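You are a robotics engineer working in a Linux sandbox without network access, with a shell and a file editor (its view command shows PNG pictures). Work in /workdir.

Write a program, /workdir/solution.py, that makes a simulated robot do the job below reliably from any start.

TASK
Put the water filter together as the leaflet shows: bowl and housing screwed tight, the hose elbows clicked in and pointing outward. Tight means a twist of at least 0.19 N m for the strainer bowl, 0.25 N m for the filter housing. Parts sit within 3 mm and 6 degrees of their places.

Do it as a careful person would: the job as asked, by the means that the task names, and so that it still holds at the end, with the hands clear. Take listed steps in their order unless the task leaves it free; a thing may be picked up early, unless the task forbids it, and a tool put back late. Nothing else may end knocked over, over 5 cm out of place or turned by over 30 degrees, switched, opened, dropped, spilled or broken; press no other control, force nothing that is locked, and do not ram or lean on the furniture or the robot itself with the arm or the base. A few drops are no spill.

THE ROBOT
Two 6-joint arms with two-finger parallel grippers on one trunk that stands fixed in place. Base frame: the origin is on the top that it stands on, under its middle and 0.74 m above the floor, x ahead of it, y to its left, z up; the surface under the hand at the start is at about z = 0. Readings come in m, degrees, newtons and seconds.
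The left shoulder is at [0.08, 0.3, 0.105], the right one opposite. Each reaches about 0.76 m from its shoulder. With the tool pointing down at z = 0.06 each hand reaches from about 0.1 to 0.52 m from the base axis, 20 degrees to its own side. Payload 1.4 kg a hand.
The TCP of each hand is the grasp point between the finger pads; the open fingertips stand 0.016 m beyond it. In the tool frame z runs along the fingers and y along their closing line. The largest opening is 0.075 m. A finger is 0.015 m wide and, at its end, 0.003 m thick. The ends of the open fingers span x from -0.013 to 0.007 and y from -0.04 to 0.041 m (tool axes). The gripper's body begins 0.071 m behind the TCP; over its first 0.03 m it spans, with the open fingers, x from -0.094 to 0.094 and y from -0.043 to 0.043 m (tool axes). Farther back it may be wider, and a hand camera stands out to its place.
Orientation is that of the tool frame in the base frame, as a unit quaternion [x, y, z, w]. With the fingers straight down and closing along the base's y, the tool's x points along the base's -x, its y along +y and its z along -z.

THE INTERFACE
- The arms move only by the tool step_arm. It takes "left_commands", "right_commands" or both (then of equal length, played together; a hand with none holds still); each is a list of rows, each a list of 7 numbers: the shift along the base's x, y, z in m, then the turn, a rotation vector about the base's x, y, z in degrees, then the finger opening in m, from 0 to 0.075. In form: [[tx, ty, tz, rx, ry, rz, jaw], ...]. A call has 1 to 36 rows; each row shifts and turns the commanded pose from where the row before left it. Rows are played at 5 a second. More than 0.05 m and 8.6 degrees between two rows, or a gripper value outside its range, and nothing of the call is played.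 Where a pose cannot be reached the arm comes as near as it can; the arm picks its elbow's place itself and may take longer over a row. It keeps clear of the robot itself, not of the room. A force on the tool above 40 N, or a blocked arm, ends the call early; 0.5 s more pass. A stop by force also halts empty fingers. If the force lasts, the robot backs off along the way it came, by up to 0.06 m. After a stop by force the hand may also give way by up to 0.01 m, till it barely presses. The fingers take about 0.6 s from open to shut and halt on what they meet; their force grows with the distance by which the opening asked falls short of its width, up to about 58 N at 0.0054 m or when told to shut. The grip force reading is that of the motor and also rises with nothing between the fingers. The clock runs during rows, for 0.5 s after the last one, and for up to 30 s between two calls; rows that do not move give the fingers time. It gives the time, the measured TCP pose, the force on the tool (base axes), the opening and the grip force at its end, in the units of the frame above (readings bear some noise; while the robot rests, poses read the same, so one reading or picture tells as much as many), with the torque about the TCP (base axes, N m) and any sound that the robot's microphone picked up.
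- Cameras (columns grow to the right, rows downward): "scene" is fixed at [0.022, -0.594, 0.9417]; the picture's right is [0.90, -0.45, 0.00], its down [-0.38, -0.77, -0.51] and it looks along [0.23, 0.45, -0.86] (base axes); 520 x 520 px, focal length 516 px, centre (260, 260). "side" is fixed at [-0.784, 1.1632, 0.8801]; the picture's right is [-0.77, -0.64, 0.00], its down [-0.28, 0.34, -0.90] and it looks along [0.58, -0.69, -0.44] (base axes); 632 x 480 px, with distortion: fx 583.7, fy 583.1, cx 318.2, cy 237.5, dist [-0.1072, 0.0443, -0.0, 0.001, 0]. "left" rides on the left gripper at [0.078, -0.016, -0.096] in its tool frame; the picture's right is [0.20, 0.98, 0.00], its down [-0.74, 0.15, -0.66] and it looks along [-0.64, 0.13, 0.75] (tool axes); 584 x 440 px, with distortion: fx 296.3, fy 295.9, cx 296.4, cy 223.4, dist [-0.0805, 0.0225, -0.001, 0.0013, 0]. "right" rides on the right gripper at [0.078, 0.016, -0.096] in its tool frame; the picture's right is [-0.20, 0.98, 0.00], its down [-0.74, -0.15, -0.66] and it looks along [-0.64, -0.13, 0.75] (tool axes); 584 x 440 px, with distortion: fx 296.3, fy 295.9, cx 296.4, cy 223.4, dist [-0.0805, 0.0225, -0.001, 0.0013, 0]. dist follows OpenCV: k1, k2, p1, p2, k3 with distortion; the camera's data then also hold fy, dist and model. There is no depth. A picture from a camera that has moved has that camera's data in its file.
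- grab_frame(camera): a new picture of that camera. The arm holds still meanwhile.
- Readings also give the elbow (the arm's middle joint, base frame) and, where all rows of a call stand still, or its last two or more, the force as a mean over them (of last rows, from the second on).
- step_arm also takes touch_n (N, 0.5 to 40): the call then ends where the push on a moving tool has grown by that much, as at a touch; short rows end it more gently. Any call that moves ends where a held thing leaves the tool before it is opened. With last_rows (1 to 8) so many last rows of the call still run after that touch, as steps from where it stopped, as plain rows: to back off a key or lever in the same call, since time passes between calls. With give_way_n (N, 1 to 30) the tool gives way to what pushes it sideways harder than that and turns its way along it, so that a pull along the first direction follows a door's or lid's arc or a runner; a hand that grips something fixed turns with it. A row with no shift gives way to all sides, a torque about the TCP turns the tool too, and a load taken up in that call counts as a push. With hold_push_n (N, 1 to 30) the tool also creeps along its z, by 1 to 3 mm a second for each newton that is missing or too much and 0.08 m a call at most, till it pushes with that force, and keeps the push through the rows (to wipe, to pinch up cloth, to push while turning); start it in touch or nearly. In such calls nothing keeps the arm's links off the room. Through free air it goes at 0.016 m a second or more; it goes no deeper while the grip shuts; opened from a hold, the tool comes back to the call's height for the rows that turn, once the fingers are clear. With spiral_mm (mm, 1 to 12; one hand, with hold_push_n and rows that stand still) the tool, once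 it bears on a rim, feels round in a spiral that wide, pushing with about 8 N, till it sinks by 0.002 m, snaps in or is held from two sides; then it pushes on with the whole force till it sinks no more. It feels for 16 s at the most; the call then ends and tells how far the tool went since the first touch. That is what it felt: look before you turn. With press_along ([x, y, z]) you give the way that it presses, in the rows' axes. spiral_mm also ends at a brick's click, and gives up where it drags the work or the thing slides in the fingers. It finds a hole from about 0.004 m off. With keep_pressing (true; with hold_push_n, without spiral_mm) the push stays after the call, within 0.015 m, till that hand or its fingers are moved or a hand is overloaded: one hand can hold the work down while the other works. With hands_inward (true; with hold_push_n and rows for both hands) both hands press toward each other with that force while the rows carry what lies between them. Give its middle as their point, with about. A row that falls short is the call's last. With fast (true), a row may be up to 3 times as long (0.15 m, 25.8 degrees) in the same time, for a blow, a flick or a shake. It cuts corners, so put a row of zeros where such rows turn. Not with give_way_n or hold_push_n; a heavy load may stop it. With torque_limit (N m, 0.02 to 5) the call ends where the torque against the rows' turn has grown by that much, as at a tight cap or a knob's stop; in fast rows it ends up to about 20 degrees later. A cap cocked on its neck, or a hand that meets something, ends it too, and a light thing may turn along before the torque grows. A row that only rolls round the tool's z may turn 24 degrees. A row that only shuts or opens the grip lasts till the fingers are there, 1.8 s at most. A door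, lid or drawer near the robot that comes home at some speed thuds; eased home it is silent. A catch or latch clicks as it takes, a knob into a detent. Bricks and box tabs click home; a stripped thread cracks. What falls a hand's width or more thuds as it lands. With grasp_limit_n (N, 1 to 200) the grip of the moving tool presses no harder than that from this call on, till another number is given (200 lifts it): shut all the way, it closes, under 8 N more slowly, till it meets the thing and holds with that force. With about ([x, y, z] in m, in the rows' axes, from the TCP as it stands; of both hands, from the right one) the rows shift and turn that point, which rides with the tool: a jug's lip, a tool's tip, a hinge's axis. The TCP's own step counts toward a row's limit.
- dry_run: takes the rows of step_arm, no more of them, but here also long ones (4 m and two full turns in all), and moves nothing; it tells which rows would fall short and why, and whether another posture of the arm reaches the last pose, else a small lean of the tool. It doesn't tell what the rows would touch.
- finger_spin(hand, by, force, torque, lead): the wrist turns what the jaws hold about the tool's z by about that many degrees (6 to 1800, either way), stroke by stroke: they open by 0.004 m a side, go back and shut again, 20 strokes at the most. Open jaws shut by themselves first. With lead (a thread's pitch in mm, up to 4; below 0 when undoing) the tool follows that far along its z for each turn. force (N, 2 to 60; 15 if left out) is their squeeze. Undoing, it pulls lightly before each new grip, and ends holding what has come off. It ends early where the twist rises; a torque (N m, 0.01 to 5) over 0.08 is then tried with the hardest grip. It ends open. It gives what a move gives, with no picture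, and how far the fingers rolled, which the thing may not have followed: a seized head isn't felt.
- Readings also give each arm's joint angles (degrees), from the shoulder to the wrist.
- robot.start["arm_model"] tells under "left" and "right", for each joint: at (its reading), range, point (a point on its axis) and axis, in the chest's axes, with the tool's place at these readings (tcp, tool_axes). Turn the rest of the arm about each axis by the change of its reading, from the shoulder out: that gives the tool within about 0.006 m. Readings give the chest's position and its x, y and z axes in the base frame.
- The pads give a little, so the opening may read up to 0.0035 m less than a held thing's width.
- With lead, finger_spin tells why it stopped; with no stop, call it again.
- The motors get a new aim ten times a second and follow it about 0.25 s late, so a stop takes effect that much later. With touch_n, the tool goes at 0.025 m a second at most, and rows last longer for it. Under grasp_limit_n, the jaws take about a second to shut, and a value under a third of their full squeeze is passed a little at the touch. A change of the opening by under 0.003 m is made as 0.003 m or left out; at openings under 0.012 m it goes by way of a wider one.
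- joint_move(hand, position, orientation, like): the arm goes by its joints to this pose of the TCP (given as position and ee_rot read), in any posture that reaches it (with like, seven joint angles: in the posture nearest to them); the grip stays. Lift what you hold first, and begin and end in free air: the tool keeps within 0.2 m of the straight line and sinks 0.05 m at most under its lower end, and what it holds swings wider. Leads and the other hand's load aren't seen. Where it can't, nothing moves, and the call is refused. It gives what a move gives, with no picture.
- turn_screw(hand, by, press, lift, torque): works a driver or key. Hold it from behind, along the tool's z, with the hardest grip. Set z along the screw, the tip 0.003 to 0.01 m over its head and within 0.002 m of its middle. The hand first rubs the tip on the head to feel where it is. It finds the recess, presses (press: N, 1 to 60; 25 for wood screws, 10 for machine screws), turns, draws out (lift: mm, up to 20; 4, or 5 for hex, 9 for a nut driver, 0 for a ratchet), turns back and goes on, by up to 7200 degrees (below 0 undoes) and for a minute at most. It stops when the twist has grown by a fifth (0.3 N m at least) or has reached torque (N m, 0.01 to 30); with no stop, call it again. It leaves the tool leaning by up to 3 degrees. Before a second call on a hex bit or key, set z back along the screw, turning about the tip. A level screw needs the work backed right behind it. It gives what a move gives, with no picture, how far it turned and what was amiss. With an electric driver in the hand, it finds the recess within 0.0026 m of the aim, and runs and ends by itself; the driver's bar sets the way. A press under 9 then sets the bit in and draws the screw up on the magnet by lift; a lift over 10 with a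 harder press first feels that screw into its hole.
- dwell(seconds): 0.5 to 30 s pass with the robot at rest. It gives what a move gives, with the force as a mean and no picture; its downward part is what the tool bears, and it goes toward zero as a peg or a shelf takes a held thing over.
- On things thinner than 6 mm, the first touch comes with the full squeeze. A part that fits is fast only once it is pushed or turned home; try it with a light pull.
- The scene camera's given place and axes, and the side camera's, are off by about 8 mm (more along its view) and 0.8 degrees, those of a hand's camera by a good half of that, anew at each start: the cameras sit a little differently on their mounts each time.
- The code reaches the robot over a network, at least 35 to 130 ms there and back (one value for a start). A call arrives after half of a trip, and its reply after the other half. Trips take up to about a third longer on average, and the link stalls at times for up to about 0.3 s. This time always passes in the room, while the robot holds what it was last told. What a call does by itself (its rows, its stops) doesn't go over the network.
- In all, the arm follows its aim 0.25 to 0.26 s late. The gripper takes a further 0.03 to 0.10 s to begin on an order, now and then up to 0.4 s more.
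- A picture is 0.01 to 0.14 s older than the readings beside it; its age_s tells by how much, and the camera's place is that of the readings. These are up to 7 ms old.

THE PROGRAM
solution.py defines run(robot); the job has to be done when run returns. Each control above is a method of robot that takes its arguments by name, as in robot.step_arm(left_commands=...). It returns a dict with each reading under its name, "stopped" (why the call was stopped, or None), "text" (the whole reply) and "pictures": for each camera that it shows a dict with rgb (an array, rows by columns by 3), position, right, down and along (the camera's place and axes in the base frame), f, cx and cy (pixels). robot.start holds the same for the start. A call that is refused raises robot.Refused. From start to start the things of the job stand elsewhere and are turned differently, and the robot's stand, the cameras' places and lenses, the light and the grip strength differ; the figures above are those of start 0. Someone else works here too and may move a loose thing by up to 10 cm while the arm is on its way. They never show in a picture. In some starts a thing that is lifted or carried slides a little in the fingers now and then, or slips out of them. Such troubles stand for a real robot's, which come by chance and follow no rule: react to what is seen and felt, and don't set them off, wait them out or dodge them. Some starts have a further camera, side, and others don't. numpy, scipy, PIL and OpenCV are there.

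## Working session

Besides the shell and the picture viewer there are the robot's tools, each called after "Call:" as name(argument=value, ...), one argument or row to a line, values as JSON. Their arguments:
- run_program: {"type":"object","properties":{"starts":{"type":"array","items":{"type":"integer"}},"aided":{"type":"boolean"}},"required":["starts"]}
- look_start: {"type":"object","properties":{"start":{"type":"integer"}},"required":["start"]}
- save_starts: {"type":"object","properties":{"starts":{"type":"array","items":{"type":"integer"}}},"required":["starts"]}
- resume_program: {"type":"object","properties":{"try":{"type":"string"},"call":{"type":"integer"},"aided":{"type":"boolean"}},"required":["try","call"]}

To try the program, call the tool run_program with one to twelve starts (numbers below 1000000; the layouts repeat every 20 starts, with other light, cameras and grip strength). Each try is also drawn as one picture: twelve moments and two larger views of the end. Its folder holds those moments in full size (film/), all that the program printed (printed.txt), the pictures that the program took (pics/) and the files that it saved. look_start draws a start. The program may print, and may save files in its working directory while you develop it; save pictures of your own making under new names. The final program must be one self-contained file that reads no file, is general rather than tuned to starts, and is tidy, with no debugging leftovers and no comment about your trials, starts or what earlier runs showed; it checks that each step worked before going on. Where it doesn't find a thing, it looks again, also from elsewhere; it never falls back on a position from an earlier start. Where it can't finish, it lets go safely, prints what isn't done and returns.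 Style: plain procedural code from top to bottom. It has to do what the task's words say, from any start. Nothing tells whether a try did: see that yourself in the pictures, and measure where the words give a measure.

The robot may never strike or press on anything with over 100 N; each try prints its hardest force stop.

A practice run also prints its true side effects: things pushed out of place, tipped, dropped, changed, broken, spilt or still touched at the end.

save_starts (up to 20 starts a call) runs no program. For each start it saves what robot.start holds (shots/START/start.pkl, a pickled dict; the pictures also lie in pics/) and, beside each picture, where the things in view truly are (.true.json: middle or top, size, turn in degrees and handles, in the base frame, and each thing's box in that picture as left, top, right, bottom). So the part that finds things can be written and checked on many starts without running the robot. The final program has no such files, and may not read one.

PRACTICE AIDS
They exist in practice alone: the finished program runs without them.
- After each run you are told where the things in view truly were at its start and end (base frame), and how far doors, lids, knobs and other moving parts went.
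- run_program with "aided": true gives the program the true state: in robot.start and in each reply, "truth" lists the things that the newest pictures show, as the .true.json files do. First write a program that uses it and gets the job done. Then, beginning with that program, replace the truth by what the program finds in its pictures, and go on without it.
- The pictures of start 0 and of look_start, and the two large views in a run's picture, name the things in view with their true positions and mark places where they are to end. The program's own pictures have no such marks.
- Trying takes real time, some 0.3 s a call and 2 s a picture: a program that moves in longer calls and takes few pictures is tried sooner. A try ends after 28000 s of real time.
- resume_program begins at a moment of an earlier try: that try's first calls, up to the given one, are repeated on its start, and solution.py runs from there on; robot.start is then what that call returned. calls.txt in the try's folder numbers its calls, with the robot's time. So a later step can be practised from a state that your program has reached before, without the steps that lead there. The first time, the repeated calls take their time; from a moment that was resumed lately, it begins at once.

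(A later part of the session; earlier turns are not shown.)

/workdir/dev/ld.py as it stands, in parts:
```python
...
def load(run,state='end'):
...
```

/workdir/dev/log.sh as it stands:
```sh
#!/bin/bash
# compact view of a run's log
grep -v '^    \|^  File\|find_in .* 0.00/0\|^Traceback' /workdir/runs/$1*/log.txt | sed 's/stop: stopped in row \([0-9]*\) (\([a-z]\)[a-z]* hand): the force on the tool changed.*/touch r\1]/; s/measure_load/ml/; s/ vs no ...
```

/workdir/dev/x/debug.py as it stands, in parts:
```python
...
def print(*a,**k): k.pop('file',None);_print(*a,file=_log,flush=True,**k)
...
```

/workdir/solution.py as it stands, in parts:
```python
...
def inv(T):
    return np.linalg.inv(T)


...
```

Call:
run_program(
  starts=[612,613,614,615,616,617,618,619,620,621,622,623],
  aided=false,
)

```text
start 612: the program ran to its end; ended at 2124 s after 844 calls; force stops 0; side effects: none; picture: runs/070_start612/film.png
truly, at the start (base frame, m): gauze strainer middle [0.447, 0.013, 0.02], turned 1.0 degrees; seal ring middle [0.378, -0.269, 0.02], turned 108.0 degrees; filter cartridge middle [0.254, -0.158, 0.04], turned 178.0 degrees; strainer bowl middle [0.309, 0.415, 0.024], turned 168.0 degrees; filter housing middle [0.538, -0.359, 0.029], turned -60.0 degrees; hose elbow middle [0.185, 0.187, 0.008], turned 148.0 degrees; hose elbow middle [0.525, 0.391, 0.008], turned -107.0 degrees; seal rest middle [0.378, -0.269, 0.009], turned -72.0 degrees; elbow block middle [0.425, 0.29, 0.013], turned -90.0 degrees; filter leaflet middle [0.648, -0.035, 0.133], turned -84.0 degrees
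truly, at the end (base frame, m): gauze strainer middle [0.35, 0.048, 0.074], turned -3.0 degrees; seal ring middle [0.35, -0.045, 0.044], turned 130.0 degrees; filter cartridge middle [0.35, -0.045, 0.098], turned -162.0 degrees; strainer bowl middle [0.35, 0.048, 0.071], turned 64.0 degrees; filter housing middle [0.35, -0.045, 0.095], turned -30.0 degrees; hose elbow middle [0.35, 0.138, 0.047], turned -90.0 degrees; hose elbow middle [0.35, -0.138, 0.047], turned -89.0 degrees; seal rest middle [0.378, -0.269, 0.009], turned -72.0 degrees; elbow block middle [0.425, 0.29, 0.013], turned -90.0 degrees
The filter is put together.

start 613: the program ran to its end; ended at 2230 s after 898 calls; force stops 0; side effects: none; picture: runs/070_start613/film.png
truly, at the start (base frame, m): gauze strainer middle [0.519, 0.177, 0.02], turned -148.0 degrees; seal ring middle [0.322, -0.281, 0.02], turned 56.0 degrees; filter cartridge middle [0.207, -0.348, 0.04], turned -95.0 degrees; strainer bowl middle [0.216, 0.264, 0.024], turned 161.0 degrees; filter housing middle [0.533, -0.074, 0.029], turned -173.0 degrees; hose elbow middle [0.586, 0.229, 0.008], turned 38.0 degrees; hose elbow middle [0.391, 0.427, 0.008], turned -161.0 degrees; elbow block middle [0.425, 0.29, 0.013], turned -90.0 degrees; seal rest middle [0.322, -0.281, 0.009], turned -124.0 degrees; filter leaflet middle [0.661, -0.046, 0.133], turned -87.0 degrees
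truly, at the end (base frame, m): 
The filter is put together.

start 614: the program ran to its end; ended at 1956 s after 811 calls; force stops 0; side effects: none; picture: runs/070_start614/film.png
truly, at the start (base frame, m): gauze strainer middle [0.43, 0.101, 0.02], turned -92.0 degrees; seal ring middle [0.31, -0.186, 0.02], turned 83.0 degrees; filter cartridge middle [0.396, -0.368, 0.04], turned 84.0 degrees; strainer bowl middle [0.204, 0.102, 0.024], turned -64.0 degrees; filter housing middle [0.479, -0.071, 0.029], turned -110.0 degrees; hose elbow middle [0.511, 0.216, 0.008], turned -74.0 degrees; hose elbow middle [0.415, 0.271, 0.014], turned -131.0 degrees; elbow block middle [0.425, 0.39, 0.013], turned -90.0 degrees; seal rest middle [0.31, -0.186, 0.009], turned -97.0 degrees; filter leaflet middle [0.679, 0.12, 0.133], turned -91.0 degrees
truly, at the end (base frame, m): gauze strainer middle [0.35, 0.147, 0.074], turned -94.0 degrees; seal ring middle [0.35, 0.055, 0.044], turned 139.0 degrees; filter cartridge middle [0.35, 0.056, 0.098], turned 153.0 degrees; strainer bowl middle [0.35, 0.148, 0.071], turned 176.0 degrees; filter housing middle [0.35, 0.055, 0.095], turned -67.0 degrees; hose elbow middle [0.35, 0.238, 0.047], turned -90.0 degrees; hose elbow middle [0.35, -0.038, 0.047], turned -90.0 degrees; elbow block middle [0.425, 0.39, 0.013], turned -90.0 degrees; seal rest middle [0.31, -0.186, 0.009], turned -97.0 degrees
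The filter is put together.

start 615: the program ran to its end; ended at 2362 s after 926 calls; force stops 0; side effects: none; picture: runs/070_start615/film.png
truly, at the start (base frame, m): gauze strainer middle [0.465, 0.238, 0.02], turned 22.0 degrees; seal ring middle [0.322, -0.211, 0.02], turned 78.0 degrees; filter cartridge middle [0.218, -0.206, 0.04], turned 5.0 degrees; strainer bowl middle [0.306, 0.46, 0.024], turned -9.0 degrees; filter housing middle [0.481, 0.024, 0.029], turned 66.0 degrees; hose elbow middle [0.424, 0.135, 0.008], turned 39.0 degrees; hose elbow middle [0.238, 0.328, 0.008], turned -65.0 degrees; elbow block middle [0.425, 0.39, 0.013], turned -90.0 degrees; seal rest middle [0.322, -0.211, 0.009], turned -102.0 degrees; filter leaflet middle [0.671, 0.123, 0.133], turned -91.0 degrees
truly, at the end (base frame, m): gauze strainer middle [0.35, 0.148, 0.074], turned 4.0 degrees; seal ring middle [0.351, 0.055, 0.044], turned 150.0 degrees; filter cartridge middle [0.349, 0.055, 0.098], turned 59.0 degrees; strainer bowl middle [0.35, 0.148, 0.071], turned 176.0 degrees; filter housing middle [0.35, 0.055, 0.095], turned -154.0 degrees; hose elbow middle [0.35, 0.238, 0.047], turned -90.0 degrees; hose elbow middle [0.35, -0.038, 0.047], turned -90.0 degrees; elbow block middle [0.425, 0.39, 0.013], turned -90.0 degrees; seal rest middle [0.322, -0.211, 0.009], turned -102.0 degrees
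The filter is put together.

start 616: the program ran to its end; ended at 2053 s after 827 calls; force stops 0; side effects: none; picture: runs/070_start616/film.png
truly, at the start (base frame, m): gauze strainer middle [0.574, 0.352, 0.02], turned 0.0 degrees; seal ring middle [0.302, -0.267, 0.02], turned 112.0 degrees; filter cartridge middle [0.428, -0.302, 0.04], turned 19.0 degrees; strainer bowl middle [0.296, 0.264, 0.024], turned 172.0 degrees; filter housing middle [0.517, -0.329, 0.029], turned -93.0 degrees; hose elbow middle [0.268, 0.141, 0.013], turned 121.0 degrees; hose elbow middle [0.286, 0.449, 0.008], turned 108.0 degrees; seal rest middle [0.302, -0.267, 0.009], turned -68.0 degrees; elbow block middle [0.425, 0.34, 0.013], turned -90.0 degrees; filter leaflet middle [0.591, -0.012, 0.133], turned -90.0 degrees
truly, at the end (base frame, m): gauze strainer middle [0.35, 0.098, 0.074], turned -32.0 degrees; seal ring middle [0.35, 0.004, 0.044], turned 132.0 degrees; filter cartridge middle [0.35, 0.005, 0.098], turned 62.0 degrees; strainer bowl middle [0.35, 0.098, 0.071], turned -138.0 degrees; filter housing middle [0.35, 0.005, 0.095], turned -151.0 degrees; hose elbow middle [0.35, 0.188, 0.047], turned -90.0 degrees; hose elbow middle [0.35, -0.088, 0.047], turned -90.0 degrees; seal rest middle [0.302, -0.267, 0.009], turned -68.0 degrees; elbow block middle [0.425, 0.34, 0.013], turned -90.0 degrees
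The filter is put together.

start 617: the program ran to its end; ended at 2133 s after 828 calls; force stops 0; side effects: none; picture: runs/070_start617/film.png
truly, at the start (base frame, m): gauze strainer middle [0.352, 0.362, 0.02], turned -178.0 degrees; seal ring middle [0.244, -0.38, 0.02], turned 123.0 degrees; filter cartridge middle [0.23, -0.157, 0.04], turned 15.0 degrees; strainer bowl middle [0.218, -0.061, 0.024], turned 34.0 degrees; filter housing middle [0.384, -0.511, 0.029], turned 82.0 degrees; hose elbow middle [0.23, 0.06, 0.008], turned 125.0 degrees; hose elbow middle [0.194, 0.175, 0.008], turned -129.0 degrees; elbow block middle [0.425, 0.19, 0.013], turned -90.0 degrees; seal rest middle [0.244, -0.38, 0.009], turned -57.0 degrees; filter leaflet middle [0.579, 0.025, 0.133], turned -92.0 degrees
truly, at the end (base frame, m): gauze strainer middle [0.35, -0.052, 0.074], turned 115.0 degrees; seal ring middle [0.35, -0.145, 0.044], turned 167.0 degrees; filter cartridge middle [0.35, -0.145, 0.098], turned 5.0 degrees; strainer bowl middle [0.35, -0.052, 0.071], turned 75.0 degrees; filter housing middle [0.35, -0.145, 0.095], turned -153.0 degrees; hose elbow middle [0.35, 0.038, 0.047], turned -89.0 degrees; hose elbow middle [0.35, -0.238, 0.047], turned -89.0 degrees; seal rest middle [0.244, -0.38, 0.009], turned -57.0 degrees; elbow block middle [0.425, 0.19, 0.013], turned -90.0 degrees
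The filter is put together.

start 618: the program ran to its end; ended at 2168 s after 921 calls; force stops 0; side effects: none; picture: runs/070_start618/film.png
truly, at the start (base frame, m): gauze strainer middle [0.444, 0.466, 0.02], turned -62.0 degrees; seal ring middle [0.215, -0.123, 0.02], turned 63.0 degrees; filter cartridge middle [0.471, -0.024, 0.04], turned 42.0 degrees; strainer bowl middle [0.214, 0.256, 0.024], turned -38.0 degrees; filter housing middle [0.318, -0.366, 0.029], turned -48.0 degrees; hose elbow middle [0.353, 0.316, 0.008], turned 67.0 degrees; hose elbow middle [0.435, 0.072, 0.012], turned 54.0 degrees; elbow block middle [0.425, 0.34, 0.013], turned -90.0 degrees; seal rest middle [0.215, -0.123, 0.009], turned -117.0 degrees; filter leaflet middle [0.646, 0.151, 0.133], turned -86.0 degrees
truly, at the end (base frame, m): gauze strainer middle [0.351, 0.098, 0.074], turned -127.0 degrees; seal ring middle [0.35, 0.005, 0.044], turned 30.0 degrees; filter cartridge middle [0.35, 0.005, 0.098], turned 49.0 degrees; strainer bowl middle [0.35, 0.098, 0.071], turned 143.0 degrees; filter housing middle [0.35, 0.005, 0.095], turned -141.0 degrees; hose elbow middle [0.35, 0.188, 0.047], turned -90.0 degrees; hose elbow middle [0.35, -0.088, 0.047], turned -89.0 degrees; elbow block middle [0.425, 0.34, 0.013], turned -90.0 degrees; seal rest middle [0.215, -0.123, 0.009], turned -117.0 degrees
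The filter is put together.

start 619: the program ran to its end; ended at 2021 s after 814 calls; force stops 0; side effects: none; picture: runs/070_start619/film.png
truly, at the start (base frame, m): gauze strainer middle [0.514, 0.246, 0.02], turned 43.0 degrees; seal ring middle [0.389, -0.386, 0.02], turned 92.0 degrees; filter cartridge middle [0.429, -0.045, 0.04], turned -87.0 degrees; strainer bowl middle [0.151, 0.206, 0.024], turned -38.0 degrees; filter housing middle [0.22, -0.431, 0.029], turned -80.0 degrees; hose elbow middle [0.26, 0.227, 0.008], turned -31.0 degrees; hose elbow middle [0.278, 0.033, 0.013], turned -101.0 degrees; elbow block middle [0.425, 0.19, 0.013], turned -90.0 degrees; seal rest middle [0.389, -0.386, 0.009], turned -88.0 degrees; filter leaflet middle [0.584, -0.23, 0.133], turned -93.0 degrees
truly, at the end (base frame, m): gauze strainer middle [0.349, -0.052, 0.074], turned 10.0 degrees; seal ring middle [0.351, -0.145, 0.044], turned 122.0 degrees; filter cartridge middle [0.35, -0.145, 0.098], turned -96.0 degrees; strainer bowl middle [0.35, -0.052, 0.071], turned 49.0 degrees; filter housing middle [0.35, -0.145, 0.095], turned -152.0 degrees; hose elbow middle [0.35, 0.038, 0.047], turned -91.0 degrees; hose elbow middle [0.35, -0.238, 0.047], turned -90.0 degrees; seal rest middle [0.389, -0.386, 0.009], turned -88.0 degrees; elbow block middle [0.425, 0.19, 0.013], turned -90.0 degrees; filter leaflet middle [0.584, -0.23, 0.133], turned -93.0 degrees
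The filter is put together.

start 620: the program ran to its end; ended at 2000 s after 781 calls; force stops 0; side effects: none; picture: runs/070_start620/film.png
truly, at the start (base frame, m): gauze strainer middle [0.287, 0.211, 0.02], turned -105.0 degrees; seal ring middle [0.271, -0.29, 0.02], turned 65.0 degrees; filter cartridge middle [0.287, -0.459, 0.04], turned 159.0 degrees; strainer bowl middle [0.162, 0.207, 0.024], turned 65.0 degrees; filter housing middle [0.502, -0.279, 0.029], turned -43.0 degrees; hose elbow middle [0.26, 0.431, 0.008], turned 85.0 degrees; hose elbow middle [0.219, 0.08, 0.014], turned 53.0 degrees; elbow block middle [0.375, 0.29, 0.013], turned -90.0 degrees; seal rest middle [0.271, -0.29, 0.009], turned -115.0 degrees; filter leaflet middle [0.591, 0.039, 0.133], turned -82.0 degrees
truly, at the end (base frame, m): gauze strainer middle [0.3, 0.049, 0.074], turned -130.0 degrees; seal ring middle [0.3, -0.044, 0.044], turned -121.0 degrees; filter cartridge middle [0.299, -0.045, 0.098], turned -123.0 degrees; strainer bowl middle [0.3, 0.048, 0.071], turned 136.0 degrees; filter housing middle [0.3, -0.045, 0.095], turned -176.0 degrees; hose elbow middle [0.299, 0.138, 0.047], turned -87.0 degrees; hose elbow middle [0.3, -0.138, 0.047], turned -90.0 degrees; seal rest middle [0.271, -0.29, 0.009], turned -115.0 degrees; elbow block middle [0.375, 0.29, 0.013], turned -90.0 degrees
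The filter is put together.

start 621: the program ran to its end; ended at 1858 s after 766 calls; force stops 0; side effects: none; picture: runs/070_start621/film.png
truly, at the start (base frame, m): gauze strainer middle [0.453, 0.143, 0.02], turned -48.0 degrees; seal ring middle [0.232, -0.177, 0.02], turned 81.0 degrees; filter cartridge middle [0.44, 0.035, 0.04], turned 135.0 degrees; strainer bowl middle [0.332, 0.453, 0.024], turned -121.0 degrees; filter housing middle [0.439, -0.262, 0.029], turned -119.0 degrees; hose elbow middle [0.232, 0.034, 0.008], turned 174.0 degrees; hose elbow middle [0.261, 0.267, 0.008], turned 7.0 degrees; elbow block middle [0.425, 0.29, 0.013], turned -90.0 degrees; seal rest middle [0.232, -0.177, 0.009], turned -99.0 degrees; filter leaflet middle [0.662, 0.006, 0.133], turned -94.0 degrees
truly, at the end (base frame, m): gauze strainer middle [0.35, 0.048, 0.074], turned -67.0 degrees; seal ring middle [0.35, -0.045, 0.044], turned -118.0 degrees; filter cartridge middle [0.35, -0.044, 0.098], turned 140.0 degrees; strainer bowl middle [0.35, 0.048, 0.071], turned -160.0 degrees; filter housing middle [0.35, -0.045, 0.095], turned 159.0 degrees; hose elbow middle [0.35, 0.138, 0.047], turned -90.0 degrees; hose elbow middle [0.35, -0.138, 0.047], turned -90.0 degrees; seal rest middle [0.232, -0.177, 0.009], turned -99.0 degrees; elbow block middle [0.425, 0.29, 0.013], turned -90.0 degrees
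The filter is put together.

start 622: the program ran to its end; ended at 2155 s after 887 calls; force stops 0; side effects: none; picture: runs/070_start622/film.png
truly, at the start (base frame, m): gauze strainer middle [0.252, 0.112, 0.02], turned 139.0 degrees; seal ring middle [0.37, -0.483, 0.02], turned 67.0 degrees; filter cartridge middle [0.099, -0.475, 0.04], turned -65.0 degrees; strainer bowl middle [0.258, -0.024, 0.024], turned -175.0 degrees; filter housing middle [0.244, -0.363, 0.029], turned 64.0 degrees; hose elbow middle [0.289, 0.18, 0.008], turned -31.0 degrees; hose elbow middle [0.345, -0.021, 0.013], turned 173.0 degrees; seal rest middle [0.37, -0.483, 0.009], turned -113.0 degrees; elbow block middle [0.425, 0.09, 0.013], turned -90.0 degrees; filter leaflet middle [0.64, -0.145, 0.133], turned -79.0 degrees
truly, at the end (base frame, m): gauze strainer middle [0.349, -0.152, 0.074], turned 106.0 degrees; seal ring middle [0.35, -0.244, 0.044], turned 93.0 degrees; filter cartridge middle [0.351, -0.246, 0.098], turned 62.0 degrees; strainer bowl middle [0.35, -0.152, 0.071], turned 148.0 degrees; filter housing middle [0.35, -0.245, 0.095], turned -128.0 degrees; hose elbow middle [0.35, -0.062, 0.047], turned -90.0 degrees; hose elbow middle [0.35, -0.338, 0.047], turned -91.0 degrees; seal rest middle [0.37, -0.483, 0.009], turned -113.0 degrees; elbow block middle [0.425, 0.09, 0.013], turned -90.0 degrees
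The filter is put together.

start 623: the program ran to its end; ended at 2236 s after 880 calls; force stops 0; side effects: none; picture: runs/070_start623/film.png
truly, at the start (base frame, m): gauze strainer middle [0.463, 0.234, 0.02], turned -60.0 degrees; seal ring middle [0.373, -0.103, 0.02], turned 96.0 degrees; filter cartridge middle [0.224, 0.185, 0.04], turned 17.0 degrees; strainer bowl middle [0.246, 0.448, 0.024], turned 141.0 degrees; filter housing middle [0.491, -0.201, 0.029], turned 3.0 degrees; hose elbow middle [0.464, 0.355, 0.008], turned 112.0 degrees; hose elbow middle [0.15, 0.452, 0.008], turned -165.0 degrees; elbow block middle [0.425, 0.49, 0.013], turned -90.0 degrees; seal rest middle [0.373, -0.103, 0.009], turned -84.0 degrees; filter leaflet middle [0.653, 0.294, 0.133], turned -86.0 degrees
truly, at the end (base frame, m): gauze strainer middle [0.35, 0.249, 0.074], turned -63.0 degrees; seal ring middle [0.35, 0.155, 0.044], turned 61.0 degrees; filter cartridge middle [0.349, 0.155, 0.098], turned 23.0 degrees; strainer bowl middle [0.35, 0.248, 0.071], turned -103.0 degrees; filter housing middle [0.35, 0.155, 0.095], turned -126.0 degrees; hose elbow middle [0.35, 0.338, 0.047], turned -90.0 degrees; hose elbow middle [0.35, 0.062, 0.047], turned -90.0 degrees; elbow block middle [0.425, 0.49, 0.013], turned -90.0 degrees; seal rest middle [0.373, -0.103, 0.009], turned -84.0 degrees
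The filter is put together.
```

View /workdir/runs/070_start613/film.png

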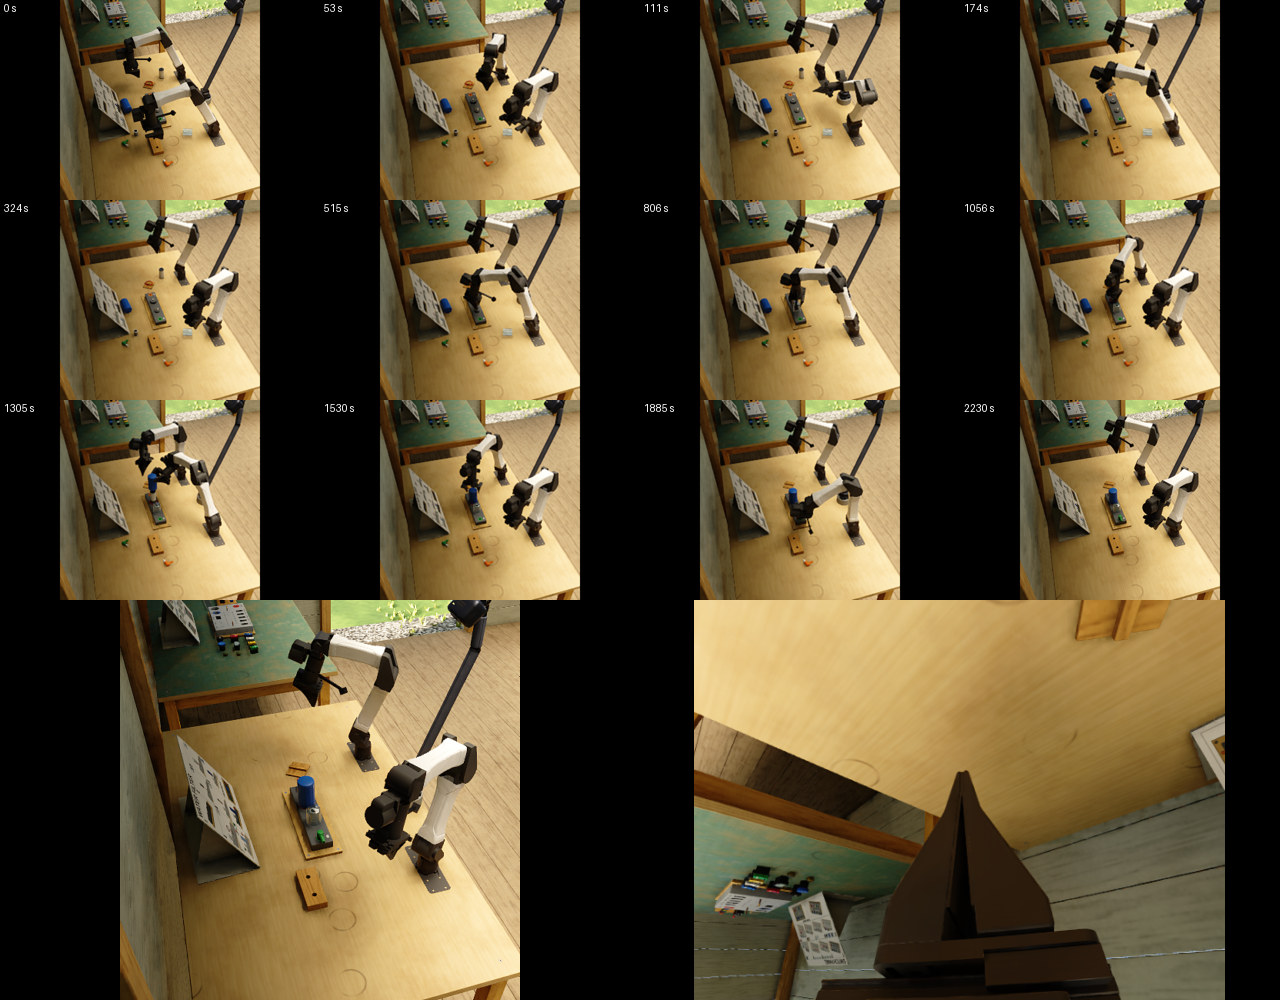

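```bash
cd /workdir; cat dev/pics.py; ls runs/070_start613/pics | grep png | wc -l; ls runs/070_start613/pics | grep png | tail -30; tail -5 runs/070_start613/calls.txt; cat dev/build.py
```

```text
import sys,glob,cv2,numpy as np
run=glob.glob(f'/workdir/runs/{sys.argv[1]}*')[0];a,b=int(sys.argv[2]),int(sys.argv[3]);sc=float(sys.argv[4]) if len(sys.argv)>4 else 0.6;cols=int(sys.argv[5]) if len(sys.argv)>5 else 4
fs=sorted([f for f in glob.glob(run+'/pics/*.png') if a<=int(f.split('/')[-1].split('_')[0])<=b],key=lambda f:int(f.split('/')[-1].split('_')[0]))
ims=[]
for f in fs:
    i=cv2.resize(cv2.imread(f),None,fx=sc,fy=sc,interpolation=cv2.INTER_AREA);cv2.putText(i,f.split('/')[-1][:-4],(4,16),0,0.55,(0,255,255),1);ims.append(i)
h,w=ims[0].shape[:2];W=np.zeros((h*((len(ims)+cols-1)//cols),w*cols,3),np.uint8)
for j,i in enumerate(ims): W[j//cols*h:j//cols*h+h,j%cols*w:j%cols*w+w]=i
print(cv2.imwrite('/tmp/a.png',W),len(ims))
148
739_left.png
742_left.png
746_left.png
766_left.png
768_left.png
772_left.png
783_left.png
785_right.png
796_left.png
798_right.png
808_left.png
809_right.png
821_left.png
823_left.png
845_left.png
847_left.png
849_left.png
851_left.png
855_left.png
872_left.png
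874_left.png
882_right.png
893_right.png
895_left.png
907_right.png
910_left.png
928_right.png
930_right.png
960_right.png
962_right.png
894 2217.9 s step_arm
895 2218.0 s grab_frame
896 2224.9 s step_arm
897 2225.0 s grab_frame
898 2229.7 s step_arm
import glob,sys,pickle,base64,zlib
def lib(upto='89'): return ''.join(open(f).read() for f in sorted(glob.glob('/workdir/dev/src/*.py')) if f.split('/')[-1][:2]<=upto)
if __name__=='__main__':
    if len(sys.argv)>1:
        s=lib()+open('/workdir/dev/x/debug.py').read()+open('/workdir/dev/x/spies.py').read()+open('/workdir/dev/x/'+sys.argv[1]+'.py').read()
        if len(sys.argv)>2:
            run=glob.glob(f'/workdir/runs/{sys.argv[2]}*')[0];m=[m for m in pickle.load(open(run+'/dbg.pkl','rb'))['marks'] if m[0]==sys.argv[3]][-1]
            s+='\nRESUME='+repr(base64.b85encode(zlib.compress(pickle.dumps(m))))+'\n';print('resume',run.split('/')[-1],'call',m[1])
    else: s=lib('99').rstrip()+'\n'
    compile(s,'solution.py','exec');open('/workdir/solution.py','w').write(s)
```

```bash
cd /workdir/dev; python3 pics.py 070_start613 928 962 1.0 2
```

```text
True 4
```

View /tmp/a.png

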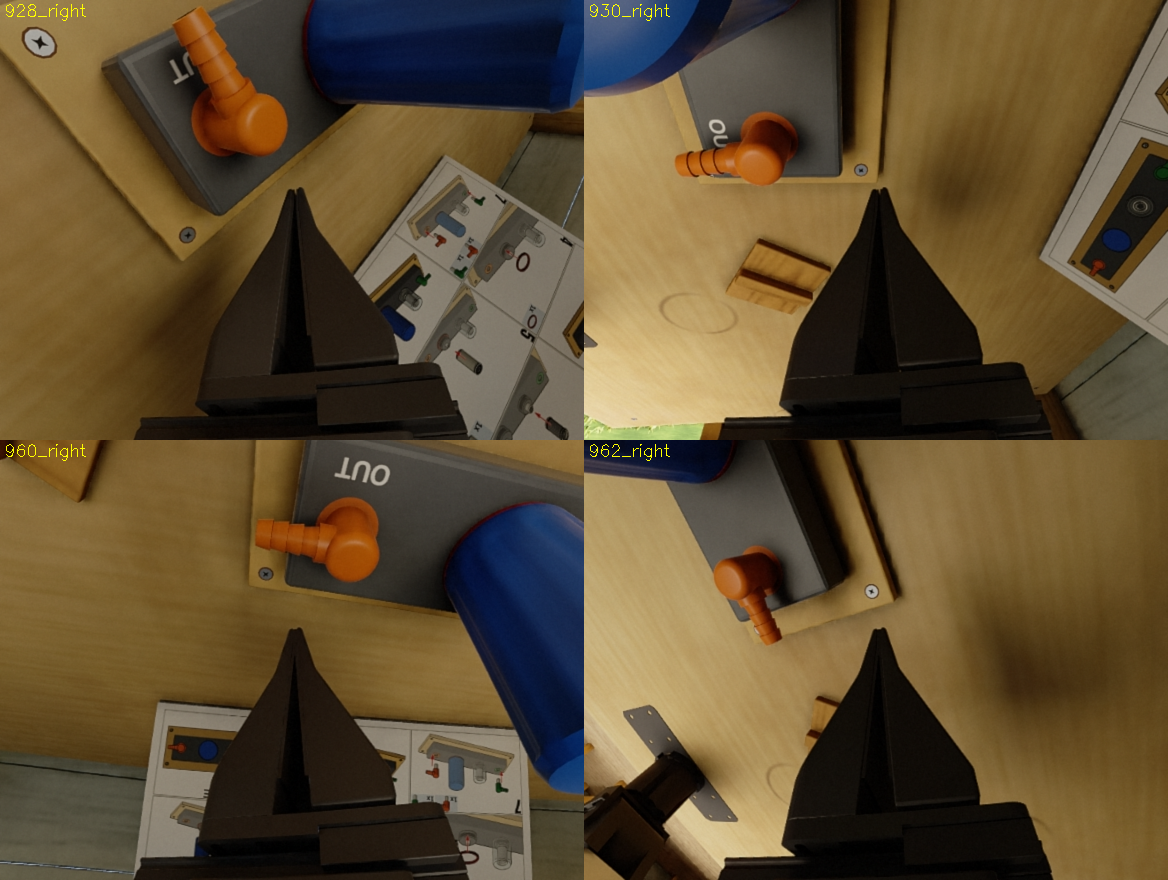

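```bash
cd /workdir; cat runs/070_start613/pics/960_right.json; echo; grep -n "def cover" -A32 solution.py; cat dev/odd.sh
```

```text
{"position": [0.2989, -0.1557, 0.1804], "right": [-0.1853, 0.9826, -0.0148], "down": [0.6761, 0.1384, 0.7238], "along": [0.7131, 0.1241, -0.6899], "f": 296.3, "cx": 296.4, "cy": 223.4, "fy": 295.9, "dist": [-0.0805, 0.0225, -0.001, 0.0013, 0], "model": "radial", "age_s": 0.029}
1516:def cover(unseen, views, count):
1517-    """Adds views until the cells that have weight have been seen. Returns the new ones."""
1518-    fresh = []
1519-    while len(fresh) < count and (unseen > 0).sum() > 0.02 * len(CELLS):
1520-        view = look_further(unseen)
1521-        if view is None or view["gain"] < 4:
1522-            break
1523-        fresh.append(view)
1524-    views += fresh
1525-    return fresh
1526-
1527-
1528-def survey():
1529-    """Calibrates both arms and finds all things on the bench. What is missed may have been moved, so old views are dropped.
1530-    The bowl's faint outline also fits other things, so it waits till those are known."""
1531-    views = []
1532-    for hand in arms:
1533-        park(hand)
1534-    find_head(views)
1535-    for hand in sorted(arms, key=lambda hand: hand != views[-1]["hand"]):
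1536-        learn_arm(hand, views)
1537-    wanted = [LEAFLET, HOUSING, RING, REST, BLOCK, *ELBOWS, CARTRIDGE, GAUZE, BOWL]
1538-    for attempt in range(4):
1539-        cover(1.0 * (IN_FRONT | (attempt > 0)), views, 14)
1540-        for name in list(wanted):
1541-            share, pose, count = find_in(name, views, views)
1542-            if is_sure(name, share + 0.03 * attempt) and (attempt > 1 or count > 1 and (name != BOWL or wanted == [BOWL])):
1543-                things[name] = pose
1544-                wanted.remove(name)
1545-        if not wanted:
1546-            break
1547-        del views[:-12]
1548-    for hand in arms:
#!/bin/bash
# what was unusual in runs
for d in /workdir/runs/$1*; do r=$(basename $d); echo "--- $r $(grep -c 'mark .* done' $d/log.txt) done, $(grep '^  t ' $d/log.txt | tail -1)"; ./log.sh $r 2000 | grep -o 'FAILED.*\|[a-z_]* FAILED.*\|[a-z_]* False.*\|find_on_head [a-z ]* None\|search_for.*\|set_aside.*\|move_out.*\|Unfinished.*\|Refused.*\|[A-Za-z]*Error.*\|out of reach.*\|the held thing.*\| None \|found [0-9] .*\|found 10.*\|find_in.*\|sink ..spiral.*\|touch_top.*\|push False.*\|force on the tool.*' | sed 's/out of reach, approached as far as the arm can: row [0-9, ]*//' | cut -c1-70 | tr '\n' '|' | cut -c1-${2:-700}; echo; done
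```

```bash
cd /workdir/dev; grep -n "def look_further" -A22 ../solution.py; ./odd.sh 068 500; cat > heights.py <<'EOF'
import sys, glob, json, numpy as np
for run in sorted(glob.glob('/workdir/runs/%s*' % sys.argv[1])):
    fs = sorted([f for f in glob.glob(run + '/pics/*.json') if 'true' not in f and ('left' in f or 'right' in f)], key=lambda f: int(f.split('/')[-1].split('_')[0]))
    out = []
    for f in fs:
        d = json.load(open(f)); n = int(f.split('/')[-1].split('_')[0])
        if n > 100 and d['position'][2] > 0.262:
            out.append('%d:%.2f' % (n, d['position'][2]))
    print(run[-12:], len(fs), ' '.join(out))
EOF
python3 heights.py 068
```

```text
1248:def look_further(unseen):
1249-    """A view of as much as may be of the bench's cells that still have weight; these then lose it."""
1250-    if unseen.sum() < 1e-6:
1251-        return None
1252-    aims = CELLS[job["random"].choice(len(CELLS), 200, p=unseen / unseen.sum())]
1253-    view = look_at(free_hands(), CELLS, (0.22, 0.32), (40, 85), unseen / min(unseen.sum(), 150 * unseen.max()), aims)
1254-    if view is not None:
1255-        seen = in_sight(dict(view, mask=hand_mask(view, 20)), camera_of(view), CELLS, 0.42)
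1256-        seen &= ~hidden(CELLS, camera_of(view)[:3, 3], screens_in(view))
1257-        view["gain"] = np.count_nonzero(unseen[seen])
1258-        unseen[seen] = 0
1259-    return view
1260-
1261-
1262-# ---------------------------------------------------------------- finding things
1263-
1264-EDGE_TOLERANCE = {BOWL: 1.3, LEAFLET: 2.0, HOUSING: 1.4}
1265-
1266-
1267-def extent_of(name):
1268-    return 0.45 if name == LEAFLET else 2 * max(max(half) for _, _, half in SOLIDS[name]) + 0.01 * (name in ELBOWS)
1269-
1270-
--- 068_start515 7 done,   t 2459.3 cpu 225
shows_inner_part False| None |(row 3: the arm would meet the robot's body; short by 0.005 m and 0.0 |pick FAILED|the held thing left the tool; the commanded pose is now the ]|bring_down False at [-2.3 7.2 10.7]|find_in orange elbow 0.83/1|search_for orange elbow [342.9 -25.6 68.4]|set_aside done|find_in orange elbow 0.36/2|find_in orange elbow 0.78/1|search_for orange elbow [338.8 -26.4 59.7]|

--- 068_start516 7 done,   t 1984.5 cpu 156
route FAILED pad 0|go FAILED after 0|

--- 068_start517 7 done,   t 2262.3 cpu 183
find_in gauze 0.83/2|find_in bowl 0.63/3|the held thing left the tool; the commanded pose is now the ]|pick FAILED|

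--- 068_start518 7 done,   t 2264.6 cpu 160
find_in gauze 0.35/3|move_out orange elbow 20 calls|sink ['spiral_mm'][-0.1 -1.2 -0.3]|pick FAILED|sink ['spiral_mm'][-2.4 0.4 -0.3]|

--- 068_start519 7 done,   t 1990.4 cpu 170
find_in bowl 0.48/3|find_in bowl 0.62/3|shows_inner_part False|shows_inner_part False|sink ['spiral_mm'][-1.4 1. 1.7]|sink ['spiral_mm'][-1.4 -0.6 1.4]|

--- 068_start520 7 done,   t 2144.0 cpu 173
find_in bowl 0.69/3|find_in gauze 0.75/2|the held thing left the tool; the commanded pose is now the ]|go FAILED after 1|search_for gauze [381. 180.5 19.2]|set_aside done|ml False [57, 58] [-1.2 -0. -1.3] [-0.2 0.3 0. ]|sink ['spiral_mm'][-4.3 -1.9 8.6]|

--- 068_start521 7 done,   t 1970.4 cpu 121
find_in bowl 0.66/2|sink ['spiral_mm'][-1.4 -0.4 1.3]|

--- 068_start522 7 done,   t 2196.6 cpu 154
find_in cartridge 0.33/3|find_in gauze 0.80/3|the held thing left the tool; the commanded pose is now th ]| None |sink ['spiral_mm'][-2.2 1.7 1.5]|

--- 068_start523 7 done,   t 2154.3 cpu 152
route FAILED pad 0|go FAILED after 0|pick FAILED|the held thing left the tool; the commanded pose is now the ]|pick FAILED|sink ['spiral_mm'][ 0.8 1.6 -0.1]|

--- 068_start524 7 done,   t 2212.7 cpu 175
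sink ['spiral_mm'][-2.4 -3.1 7.5]|touch_top right at [-0.2 0.5 4.8]|

--- 068_start528 7 done,   t 1925.5 cpu 118
find_in bowl 0.69/2|sink ['spiral_mm'][-3.2 -2.2 7.3]|

--- 068_start539 7 done,   t 2176.0 cpu 158
find_in seal ring 0.84/3|find_in bowl 0.58/3|find_in bowl 0.58/3|find_in bowl 0.61/3|the held thing left the tool; the commanded pose is now the ]|go FAILED after 1|search_for green elbow [269.1 97.3 8.1]|set_aside done|sink ['spiral_mm'][ 0.3 -3.4 1.2]|

068_start515 160 104:0.32 107:0.29 110:0.27 116:0.29 120:0.28 127:0.29 130:0.28 134:0.29 137:0.27 523:0.37 531:0.35 537:0.35 546:0.27 898:0.31 902:0.26 909:0.32
068_start516 130 194:0.28
068_start517 154 103:0.26 106:0.29 109:0.29 114:0.27 119:0.29 123:0.28 126:0.33 132:0.32 135:0.28 139:0.27 141:0.27 145:0.27 151:0.29 264:0.29 274:0.27 284:0.27
068_start518 152 102:0.28 104:0.28 109:0.32 122:0.31 126:0.29 128:0.29 130:0.27 134:0.30 140:0.27 143:0.27 150:0.27 160:0.27 164:0.26 566:0.28 590:0.28
068_start519 142 101:0.30 105:0.32 116:0.29 118:0.27 126:0.30 131:0.31 139:0.27 146:0.30 241:0.29 245:0.29 253:0.27 522:0.29 525:0.29
068_start520 147 104:0.27 114:0.31 118:0.28 121:0.31 124:0.32 128:0.30 136:0.27 142:0.27 178:0.29 181:0.30
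068_start521 135 103:0.29 107:0.29 113:0.29 115:0.27 218:0.29 229:0.26 504:0.37 512:0.35 517:0.35 528:0.27 537:0.27
068_start522 145 110:0.30 112:0.27 120:0.30 124:0.27 127:0.29 131:0.31 140:0.30 143:0.31 146:0.29 157:0.28 159:0.27
068_start523 142 103:0.27 109:0.28 222:0.30 233:0.27 549:0.36 556:0.35 569:0.27 579:0.27
068_start524 148 103:0.27
068_start528 129 105:0.26 109:0.27 112:0.28 118:0.26 487:0.27 710:0.29
068_start539 160 103:0.27 107:0.27 111:0.27 125:0.30 128:0.28 132:0.29 135:0.28 139:0.35 141:0.31 144:0.26 154:0.31 163:0.27 166:0.32 169:0.32 173:0.31 178:0.33 185:0.29 188:0.28 196:0.29 199:0.27 202:0.26 301:0.29 312:0.27 548:0.26 595:0.27 682:0.26 706:0.28
```

```bash
cd /workdir/dev; grep -n "^BACK_OFF" ../solution.py; cat > picks.py <<'EOF'
import sys, glob, json, numpy as np, cv2
rows = []
for run in sorted(sum([glob.glob('/workdir/runs/%s*' % a) for a in sys.argv[1:]], [])):
    fs = sorted([f for f in glob.glob(run + '/pics/*.json') if 'true' not in f and ('left' in f or 'right' in f)], key=lambda f: int(f.split('/')[-1].split('_')[0]))
    out, ims = [], []
    for f in fs:
        d = json.load(open(f)); n = int(f.split('/')[-1].split('_')[0]); s = 1 if 'left' in f else -1
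        C = np.array([d['right'], d['down'], d['along']]).T
        M = np.array([[0.2 * s, 0.98, 0], [-0.74, 0.15 * s, -0.66], [-0.64, 0.13 * s, 0.75]]).T
        R = C @ np.linalg.inv(M)
        tcp = np.array(d['position']) - R @ [0.078, -0.016 * s, -0.096]
        aim = tcp + 0.045 * R[:, 2]
        im = cv2.imread(f[:-5] + '.png')
        g = im.mean(2)
        closed = max(np.median(g[255:300, 280:288]), np.median(g[255:300, 306:314])) < 55
        if n > 5 and not closed and aim[2] < 0.085:
            out.append('%d%s(%d,%d,%d)' % (n, 'L' if s > 0 else 'R', *(aim * 1000)))
            t = cv2.resize(im[40:340, 130:460], (110, 100), interpolation=cv2.INTER_AREA)
            cv2.putText(t, str(n), (2, 11), 0, 0.38, (0, 255, 255), 1)
            ims.append((aim, t))
    print(run[-3:], len(out), ' '.join(out))
EOF
python3 picks.py 068_start515 068_start517 068_start516
```

```text
1555:BACK_OFF = 0.045
515 13 167L(463,235,28) 180L(356,145,80) 192L(356,144,60) 404R(310,-233,33) 454R(215,-198,66) 509L(496,50,31) 723L(435,132,16) 757L(234,124,13) 769L(233,123,14) 787L(347,191,72) 836L(236,335,18) 863R(228,251,30) 885R(325,-3,65)
516 16 122L(572,355,32) 135L(348,99,82) 147L(348,100,60) 185L(280,253,28) 355R(305,-290,30) 366R(374,-19,65) 377R(374,-18,40) 403R(423,-300,55) 467R(515,-349,31) 658L(250,146,22) 681L(223,199,22) 704L(344,151,76) 712L(344,150,75) 767L(292,452,23) 792R(256,251,13) 815R(332,-50,63)
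517 18 167L(349,364,29) 186L(361,-66,62) 251R(138,-13,41) 431R(229,-359,32) 439R(320,-117,60) 452R(324,-117,43) 478R(223,-143,66) 550R(381,-481,28) 711L(220,67,24) 736L(225,74,16) 747L(321,4,82) 759L(325,5,61) 772L(326,5,61) 782L(326,5,61) 836L(206,183,25) 861R(252,150,23) 875R(338,-202,84) 887R(335,-202,62)
```

```bash
cd /workdir/dev; python3 picks.py 069 070; python3 heights.py 069 | sed 's/ 1[0-6][0-9]:0\.[0-9]*//g'; python3 heights.py 070 | sed 's/ 1[0-6][0-9]:0\.[0-9]*//g'
```

```text
600 17 169L(282,203,31) 179L(297,39,82) 191L(296,38,60) 203L(297,39,58) 214L(297,38,59) 249L(174,212,33) 278L(319,22,81) 407R(260,-314,32) 465R(285,-459,62) 525R(514,-291,29) 692L(278,426,16) 717L(290,88,84) 769R(205,76,24) 797R(183,29,21) 804R(277,-98,83) 814R(277,-100,60) 824R(277,-99,61)
601 15 133L(448,144,27) 144L(355,53,83) 154L(356,50,58) 192L(327,443,20) 208L(331,441,24) 408R(227,-192,37) 417R(323,-47,70) 431R(322,-44,51) 459R(435,43,72) 517R(424,-291,38) 706L(233,57,12) 725L(334,101,65) 786R(255,257,32) 811R(331,-101,73) 819R(331,-101,74)
602 12 186R(248,121,33) 199R(359,-141,81) 208R(358,-142,58) 241L(241,-34,25) 394R(382,-462,31) 438R(93,-481,65) 682L(277,165,10) 710L(247,35,21) 790L(347,-6,19) 815R(266,36,16) 829R(347,-296,74) 839R(345,-293,55)
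603 19 155L(358,239,83) 166L(359,240,63) 201L(242,451,36) 226L(254,413,33) 278L(358,231,84) 428L(363,-92,41) 446L(344,-91,36) 494L(217,171,67) 546R(521,-195,33) 577R(423,-266,22) 607R(425,-266,26) 786L(464,373,21) 813L(460,323,10) 832L(348,306,68) 838L(348,305,68) 889L(141,487,14) 917L(256,654,28) 944L(270,645,24) 956L(354,100,74)
604 34 138L(504,271,26) 204L(204,333,35) 230L(342,-24,73) 250R(305,-46,59) 350R(372,3,70) 354R(193,-302,56) 356R(248,-225,54) 359R(176,-231,35) 401R(289,-59,63) 405R(184,-88,52) 407R(224,-124,55) 411R(176,-140,68) 458R(477,-213,51) 460R(485,-181,56) 462R(475,-232,63) 464R(467,-218,11) 466R(410,-231,76) 470R(470,-186,34) 490R(459,-182,31) 520R(440,-246,25) 729R(425,-28,18) 759L(177,-76,14) 776L(288,53,64) 786L(287,53,64) 845L(165,194,17) 868R(164,101,32) 876R(282,-145,75) 889R(281,-146,55) 899R(283,-145,55) 906R(281,-146,53) 912R(283,-145,55) 923R(281,-146,53) 961R(329,-177,69) 984R(330,-252,43)
605 20 123L(223,178,34) 134L(303,-14,82) 148L(299,-13,64) 161L(300,-13,63) 196R(287,162,32) 386R(295,-299,34) 394R(274,-108,65) 405R(278,-107,44) 409R(278,-107,42) 456R(472,-363,61) 495R(249,-490,51) 506R(178,-428,30) 681L(151,243,20) 704L(255,200,22) 719L(277,54,71) 724L(277,54,70) 780L(290,364,20) 807R(266,242,22) 818R(287,-149,83) 829R(285,-146,64)
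606 17 120L(364,331,29) 127L(354,42,82) 139L(352,41,61) 177L(179,317,28) 351R(249,-284,34) 361R(342,-71,66) 374R(342,-71,42) 404L(146,-223,79) 476R(500,-340,32) 665L(486,134,24) 687L(338,299,22) 710L(335,92,76) 764L(343,207,17) 788R(211,179,19) 809R(330,-99,65) 819R(331,-100,64) 824R(330,-100,64)
607 19 132R(303,0,80) 145R(304,0,59) 183L(149,-83,35) 214L(280,-26,72) 344R(173,-273,35) 355R(284,-125,62) 365R(284,-128,43) 373R(284,-129,45) 397R(129,-167,65) 448R(404,-230,31) 601L(453,112,23) 626L(465,142,16) 634L(269,53,78) 642L(269,53,58) 701L(288,275,23) 725R(268,241,19) 739R(291,-147,80) 749R(288,-148,63) 758R(289,-148,64)
608 14 129L(459,-22,34) 153L(366,84,65) 189L(375,476,28) 357R(239,-202,31) 365R(336,18,64) 378R(336,18,40) 405R(480,-95,57) 470R(446,-253,31) 660L(253,176,22) 679L(191,150,17) 698L(359,138,74) 755L(263,363,48) 764L(369,-91,84) 777L(369,-92,61)
609 20 126L(413,58,29) 138L(306,88,82) 148L(306,90,60) 159L(307,90,60) 197L(440,189,28) 226L(411,156,27) 260L(326,111,81) 370R(153,-210,37) 423R(381,-89,53) 482R(361,-215,26) 657L(147,144,22) 678L(192,206,18) 686L(287,142,82) 692L(289,143,65) 698L(290,142,63) 705L(289,142,63) 753L(438,268,18) 781R(182,101,31) 806R(286,-55,76) 815R(286,-54,74)
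610 18 173L(496,361,29) 181L(315,56,82) 193L(314,58,57) 230R(125,142,35) 259R(330,44,84) 368R(268,-203,34) 414R(202,-97,65) 476R(396,-154,32) 630L(285,312,5) 640L(281,99,80) 652L(278,99,60) 664L(281,100,61) 674L(279,99,60) 684L(280,100,60) 740L(463,130,18) 764R(115,49,24) 786R(280,-100,69) 796R(282,-100,66)
611 15 129R(448,-122,32) 153R(303,-40,63) 188L(148,-62,27) 225L(285,-71,71) 379R(326,-377,35) 422R(449,-539,66) 474R(402,-348,21) 650L(155,125,20) 660L(273,5,78) 670L(276,4,58) 723R(456,50,33) 751R(415,36,34) 759R(271,-198,71) 770R(270,-197,50) 783R(270,-198,48)
612 13 169L(448,5,36) 195L(359,34,64) 207L(359,35,66) 217L(359,34,64) 257L(290,418,32) 290L(336,18,71) 407R(383,-294,30) 455L(253,-169,73) 519R(460,-356,34) 710L(193,204,12) 731L(337,88,71) 789L(510,400,24) 815L(366,-116,76)
613 16 169L(355,34,80) 180L(356,34,61) 217L(207,262,24) 233L(299,180,44) 239L(230,208,26) 275L(337,20,80) 393R(333,-257,31) 468R(221,-305,25) 523L(529,-52,40) 746L(595,220,20) 772L(286,361,13) 796L(336,90,73) 808L(335,88,74) 855L(407,429,22) 882R(278,264,19) 907R(332,-100,67)
614 15 121L(433,92,35) 135L(362,139,84) 146L(362,140,62) 181L(214,77,28) 337R(307,-160,32) 345R(337,72,68) 359R(335,73,47) 365R(334,72,45) 393R(393,-365,59) 464R(469,-100,31) 626L(517,203,20) 652L(505,237,22) 661L(331,187,76) 672L(330,188,54) 729L(495,294,18)
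615 21 162L(463,236,28) 169L(357,145,77) 180L(355,144,56) 217L(315,456,29) 433R(315,-231,34) 441R(372,51,70) 452R(372,54,46) 454L(303,104,71) 487L(394,7,59) 516R(215,-199,66) 574L(495,51,34) 773L(438,132,20) 800L(235,119,11) 813L(235,119,12) 834L(345,191,74) 882L(227,386,50) 889L(233,338,19) 911R(231,254,31) 922R(324,-5,81) 935R(324,-3,66) 941R(324,-3,65)
616 14 123L(572,355,30) 133L(347,102,73) 139L(347,100,56) 176L(282,252,28) 355R(306,-291,29) 421R(423,-299,55) 488R(516,-352,29) 661L(186,184,18) 684L(223,196,22) 701L(345,151,73) 758L(294,452,23) 784R(256,251,12) 804R(332,-51,62) 814R(333,-51,61)
617 17 162L(351,363,29) 181L(361,-67,63) 219L(228,-58,31) 248L(219,0,28) 288L(339,-77,68) 404R(237,-353,34) 416R(323,-121,66) 429R(321,-123,42) 456R(221,-142,68) 529R(382,-481,29) 699L(244,71,14) 718L(337,-16,73) 777L(208,183,20) 792L(204,172,20) 815R(202,141,31) 827R(336,-203,83) 840R(335,-202,63)
618 20 150L(438,49,23) 176L(449,473,32) 186L(355,86,83) 197L(353,86,61) 236L(216,248,24) 426L(191,-155,40) 439L(327,-23,69) 450L(327,-25,46) 467L(384,-34,59) 480R(468,-21,64) 530R(342,-386,33) 749L(355,294,15) 772L(334,355,23) 793L(344,150,70) 850L(194,97,47) 857R(207,29,20) 879R(333,-52,66) 890R(334,-51,67) 898R(334,-52,65) 907R(334,-52,67)
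619 16 124L(509,246,23) 135L(363,-53,80) 147L(360,-50,57) 158L(362,-49,58) 167L(360,-50,57) 249R(245,118,49) 282L(235,128,28) 445R(396,-362,36) 511R(430,-26,76) 572R(219,-485,25) 723L(250,226,11) 731L(328,8,83) 740L(328,3,72) 800R(236,62,27) 817R(334,-203,68) 827R(334,-203,67)
620 16 127L(282,206,29) 136L(298,39,80) 146L(298,36,59) 190L(176,211,33) 223L(319,20,83) 242L(320,22,82) 371R(282,-265,30) 379R(286,-61,64) 390R(288,-61,43) 433R(284,-459,63) 667L(277,425,12) 689L(292,87,82) 744R(195,84,27) 765R(184,34,24) 777R(277,-100,84) 792R(277,-98,62)
621 13 131L(449,148,26) 139L(356,52,79) 150L(355,52,56) 179L(327,443,20) 211L(380,75,69) 340R(234,-139,36) 391R(437,43,69) 443R(426,-290,39) 668L(233,56,14) 693L(334,101,68) 745R(254,262,33) 770R(330,-99,72) 781R(331,-100,71)
622 17 173R(249,122,36) 194R(358,-142,63) 230L(240,-24,23) 271L(375,-173,79) 285L(375,-174,82) 293L(376,-173,81) 425R(361,-513,34) 435R(355,-270,67) 448R(354,-269,42) 478R(90,-483,67) 751L(277,164,11) 774L(329,-105,74) 783L(328,-106,74) 847L(348,-6,21) 879R(310,59,20) 888R(345,-298,77) 901R(345,-295,57)
623 22 174L(465,227,32) 180L(350,241,75) 193L(350,240,56) 205L(351,241,56) 234L(272,490,38) 246L(238,453,35) 272L(258,413,32) 305L(358,226,82) 434L(362,-91,39) 444L(366,163,70) 457L(368,162,48) 467L(369,163,48) 493L(217,171,68) 544R(520,-196,34) 568R(431,-262,24) 730L(464,373,21) 756L(458,324,9) 782L(347,305,67) 792L(348,305,67) 848L(140,490,13) 858L(358,92,82) 870L(360,94,63)
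069_start600 146 577:0.26
069_start601 132 220:0.28 234:0.26 528:0.37 537:0.35 542:0.35 554:0.27 561:0.27 581:0.27
069_start602 150 701:0.29 804:0.28
069_start603 164 236:0.30 250:0.28 262:0.28 269:0.29 620:0.27 909:0.32
069_start604 154 579:0.26
069_start605 138 208:0.28 515:0.36 521:0.34
069_start606 135 363:0.27 417:0.28
069_start607 128 195:0.29 205:0.27
069_start608 126 202:0.29
069_start609 136 239:0.29 247:0.26
069_start610 146 241:0.28
069_start611 130 200:0.29 207:0.27 218:0.27
070_start612 146 244:0.29 268:0.29 277:0.27 560:0.27
070_start613 146 246:0.30 260:0.28 460:0.28 534:0.36 540:0.34
070_start614 133 477:0.37 479:0.28 484:0.35 494:0.27 502:0.27
070_start615 164 585:0.36 592:0.35 603:0.27 608:0.27
070_start616 136 186:0.28 647:0.30
070_start617 147 259:0.29 261:0.26 270:0.26 278:0.27
070_start618 149
070_start619 141 295:0.29 303:0.27
070_start620 129
070_start621 120 188:0.29 199:0.27 456:0.37 461:0.35 474:0.27
070_start622 145
070_start623 151 279:0.30 290:0.28 293:0.28
```

```bash
cd /workdir/dev; cat > strips.py <<'EOF'
import sys, glob, cv2, numpy as np
rows = []
for spec in sys.argv[1:]:
    s, a, b = spec.split(':')
    run = glob.glob('/workdir/runs/0[67]?_start' + s)[0]
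    num = lambda f: int(f.split('/')[-1].split('_')[0])
    fs = sorted([f for f in glob.glob(run + '/pics/*.png') if int(a) <= num(f) <= int(b)], key=num)[:8]
    row = np.zeros((165, 219 * 8, 3), np.uint8)
    for j, f in enumerate(fs):
        t = cv2.resize(cv2.imread(f), (219, 165), interpolation=cv2.INTER_AREA)
        cv2.putText(t, s + ' ' + f.split('/')[-1][:-4], (3, 13), 0, 0.45, (0, 255, 255), 1)
        row[:, 219 * j:219 * j + 219] = t
    rows.append(row)
print(cv2.imwrite('/tmp/s.png', np.vstack(rows)))
EOF
python3 strips.py 603:425:460 603:577:620 603:886:944 613:214:260 615:433:500 615:795:834 615:875:911 619:200:282 623:230:279
```

```text
True
```

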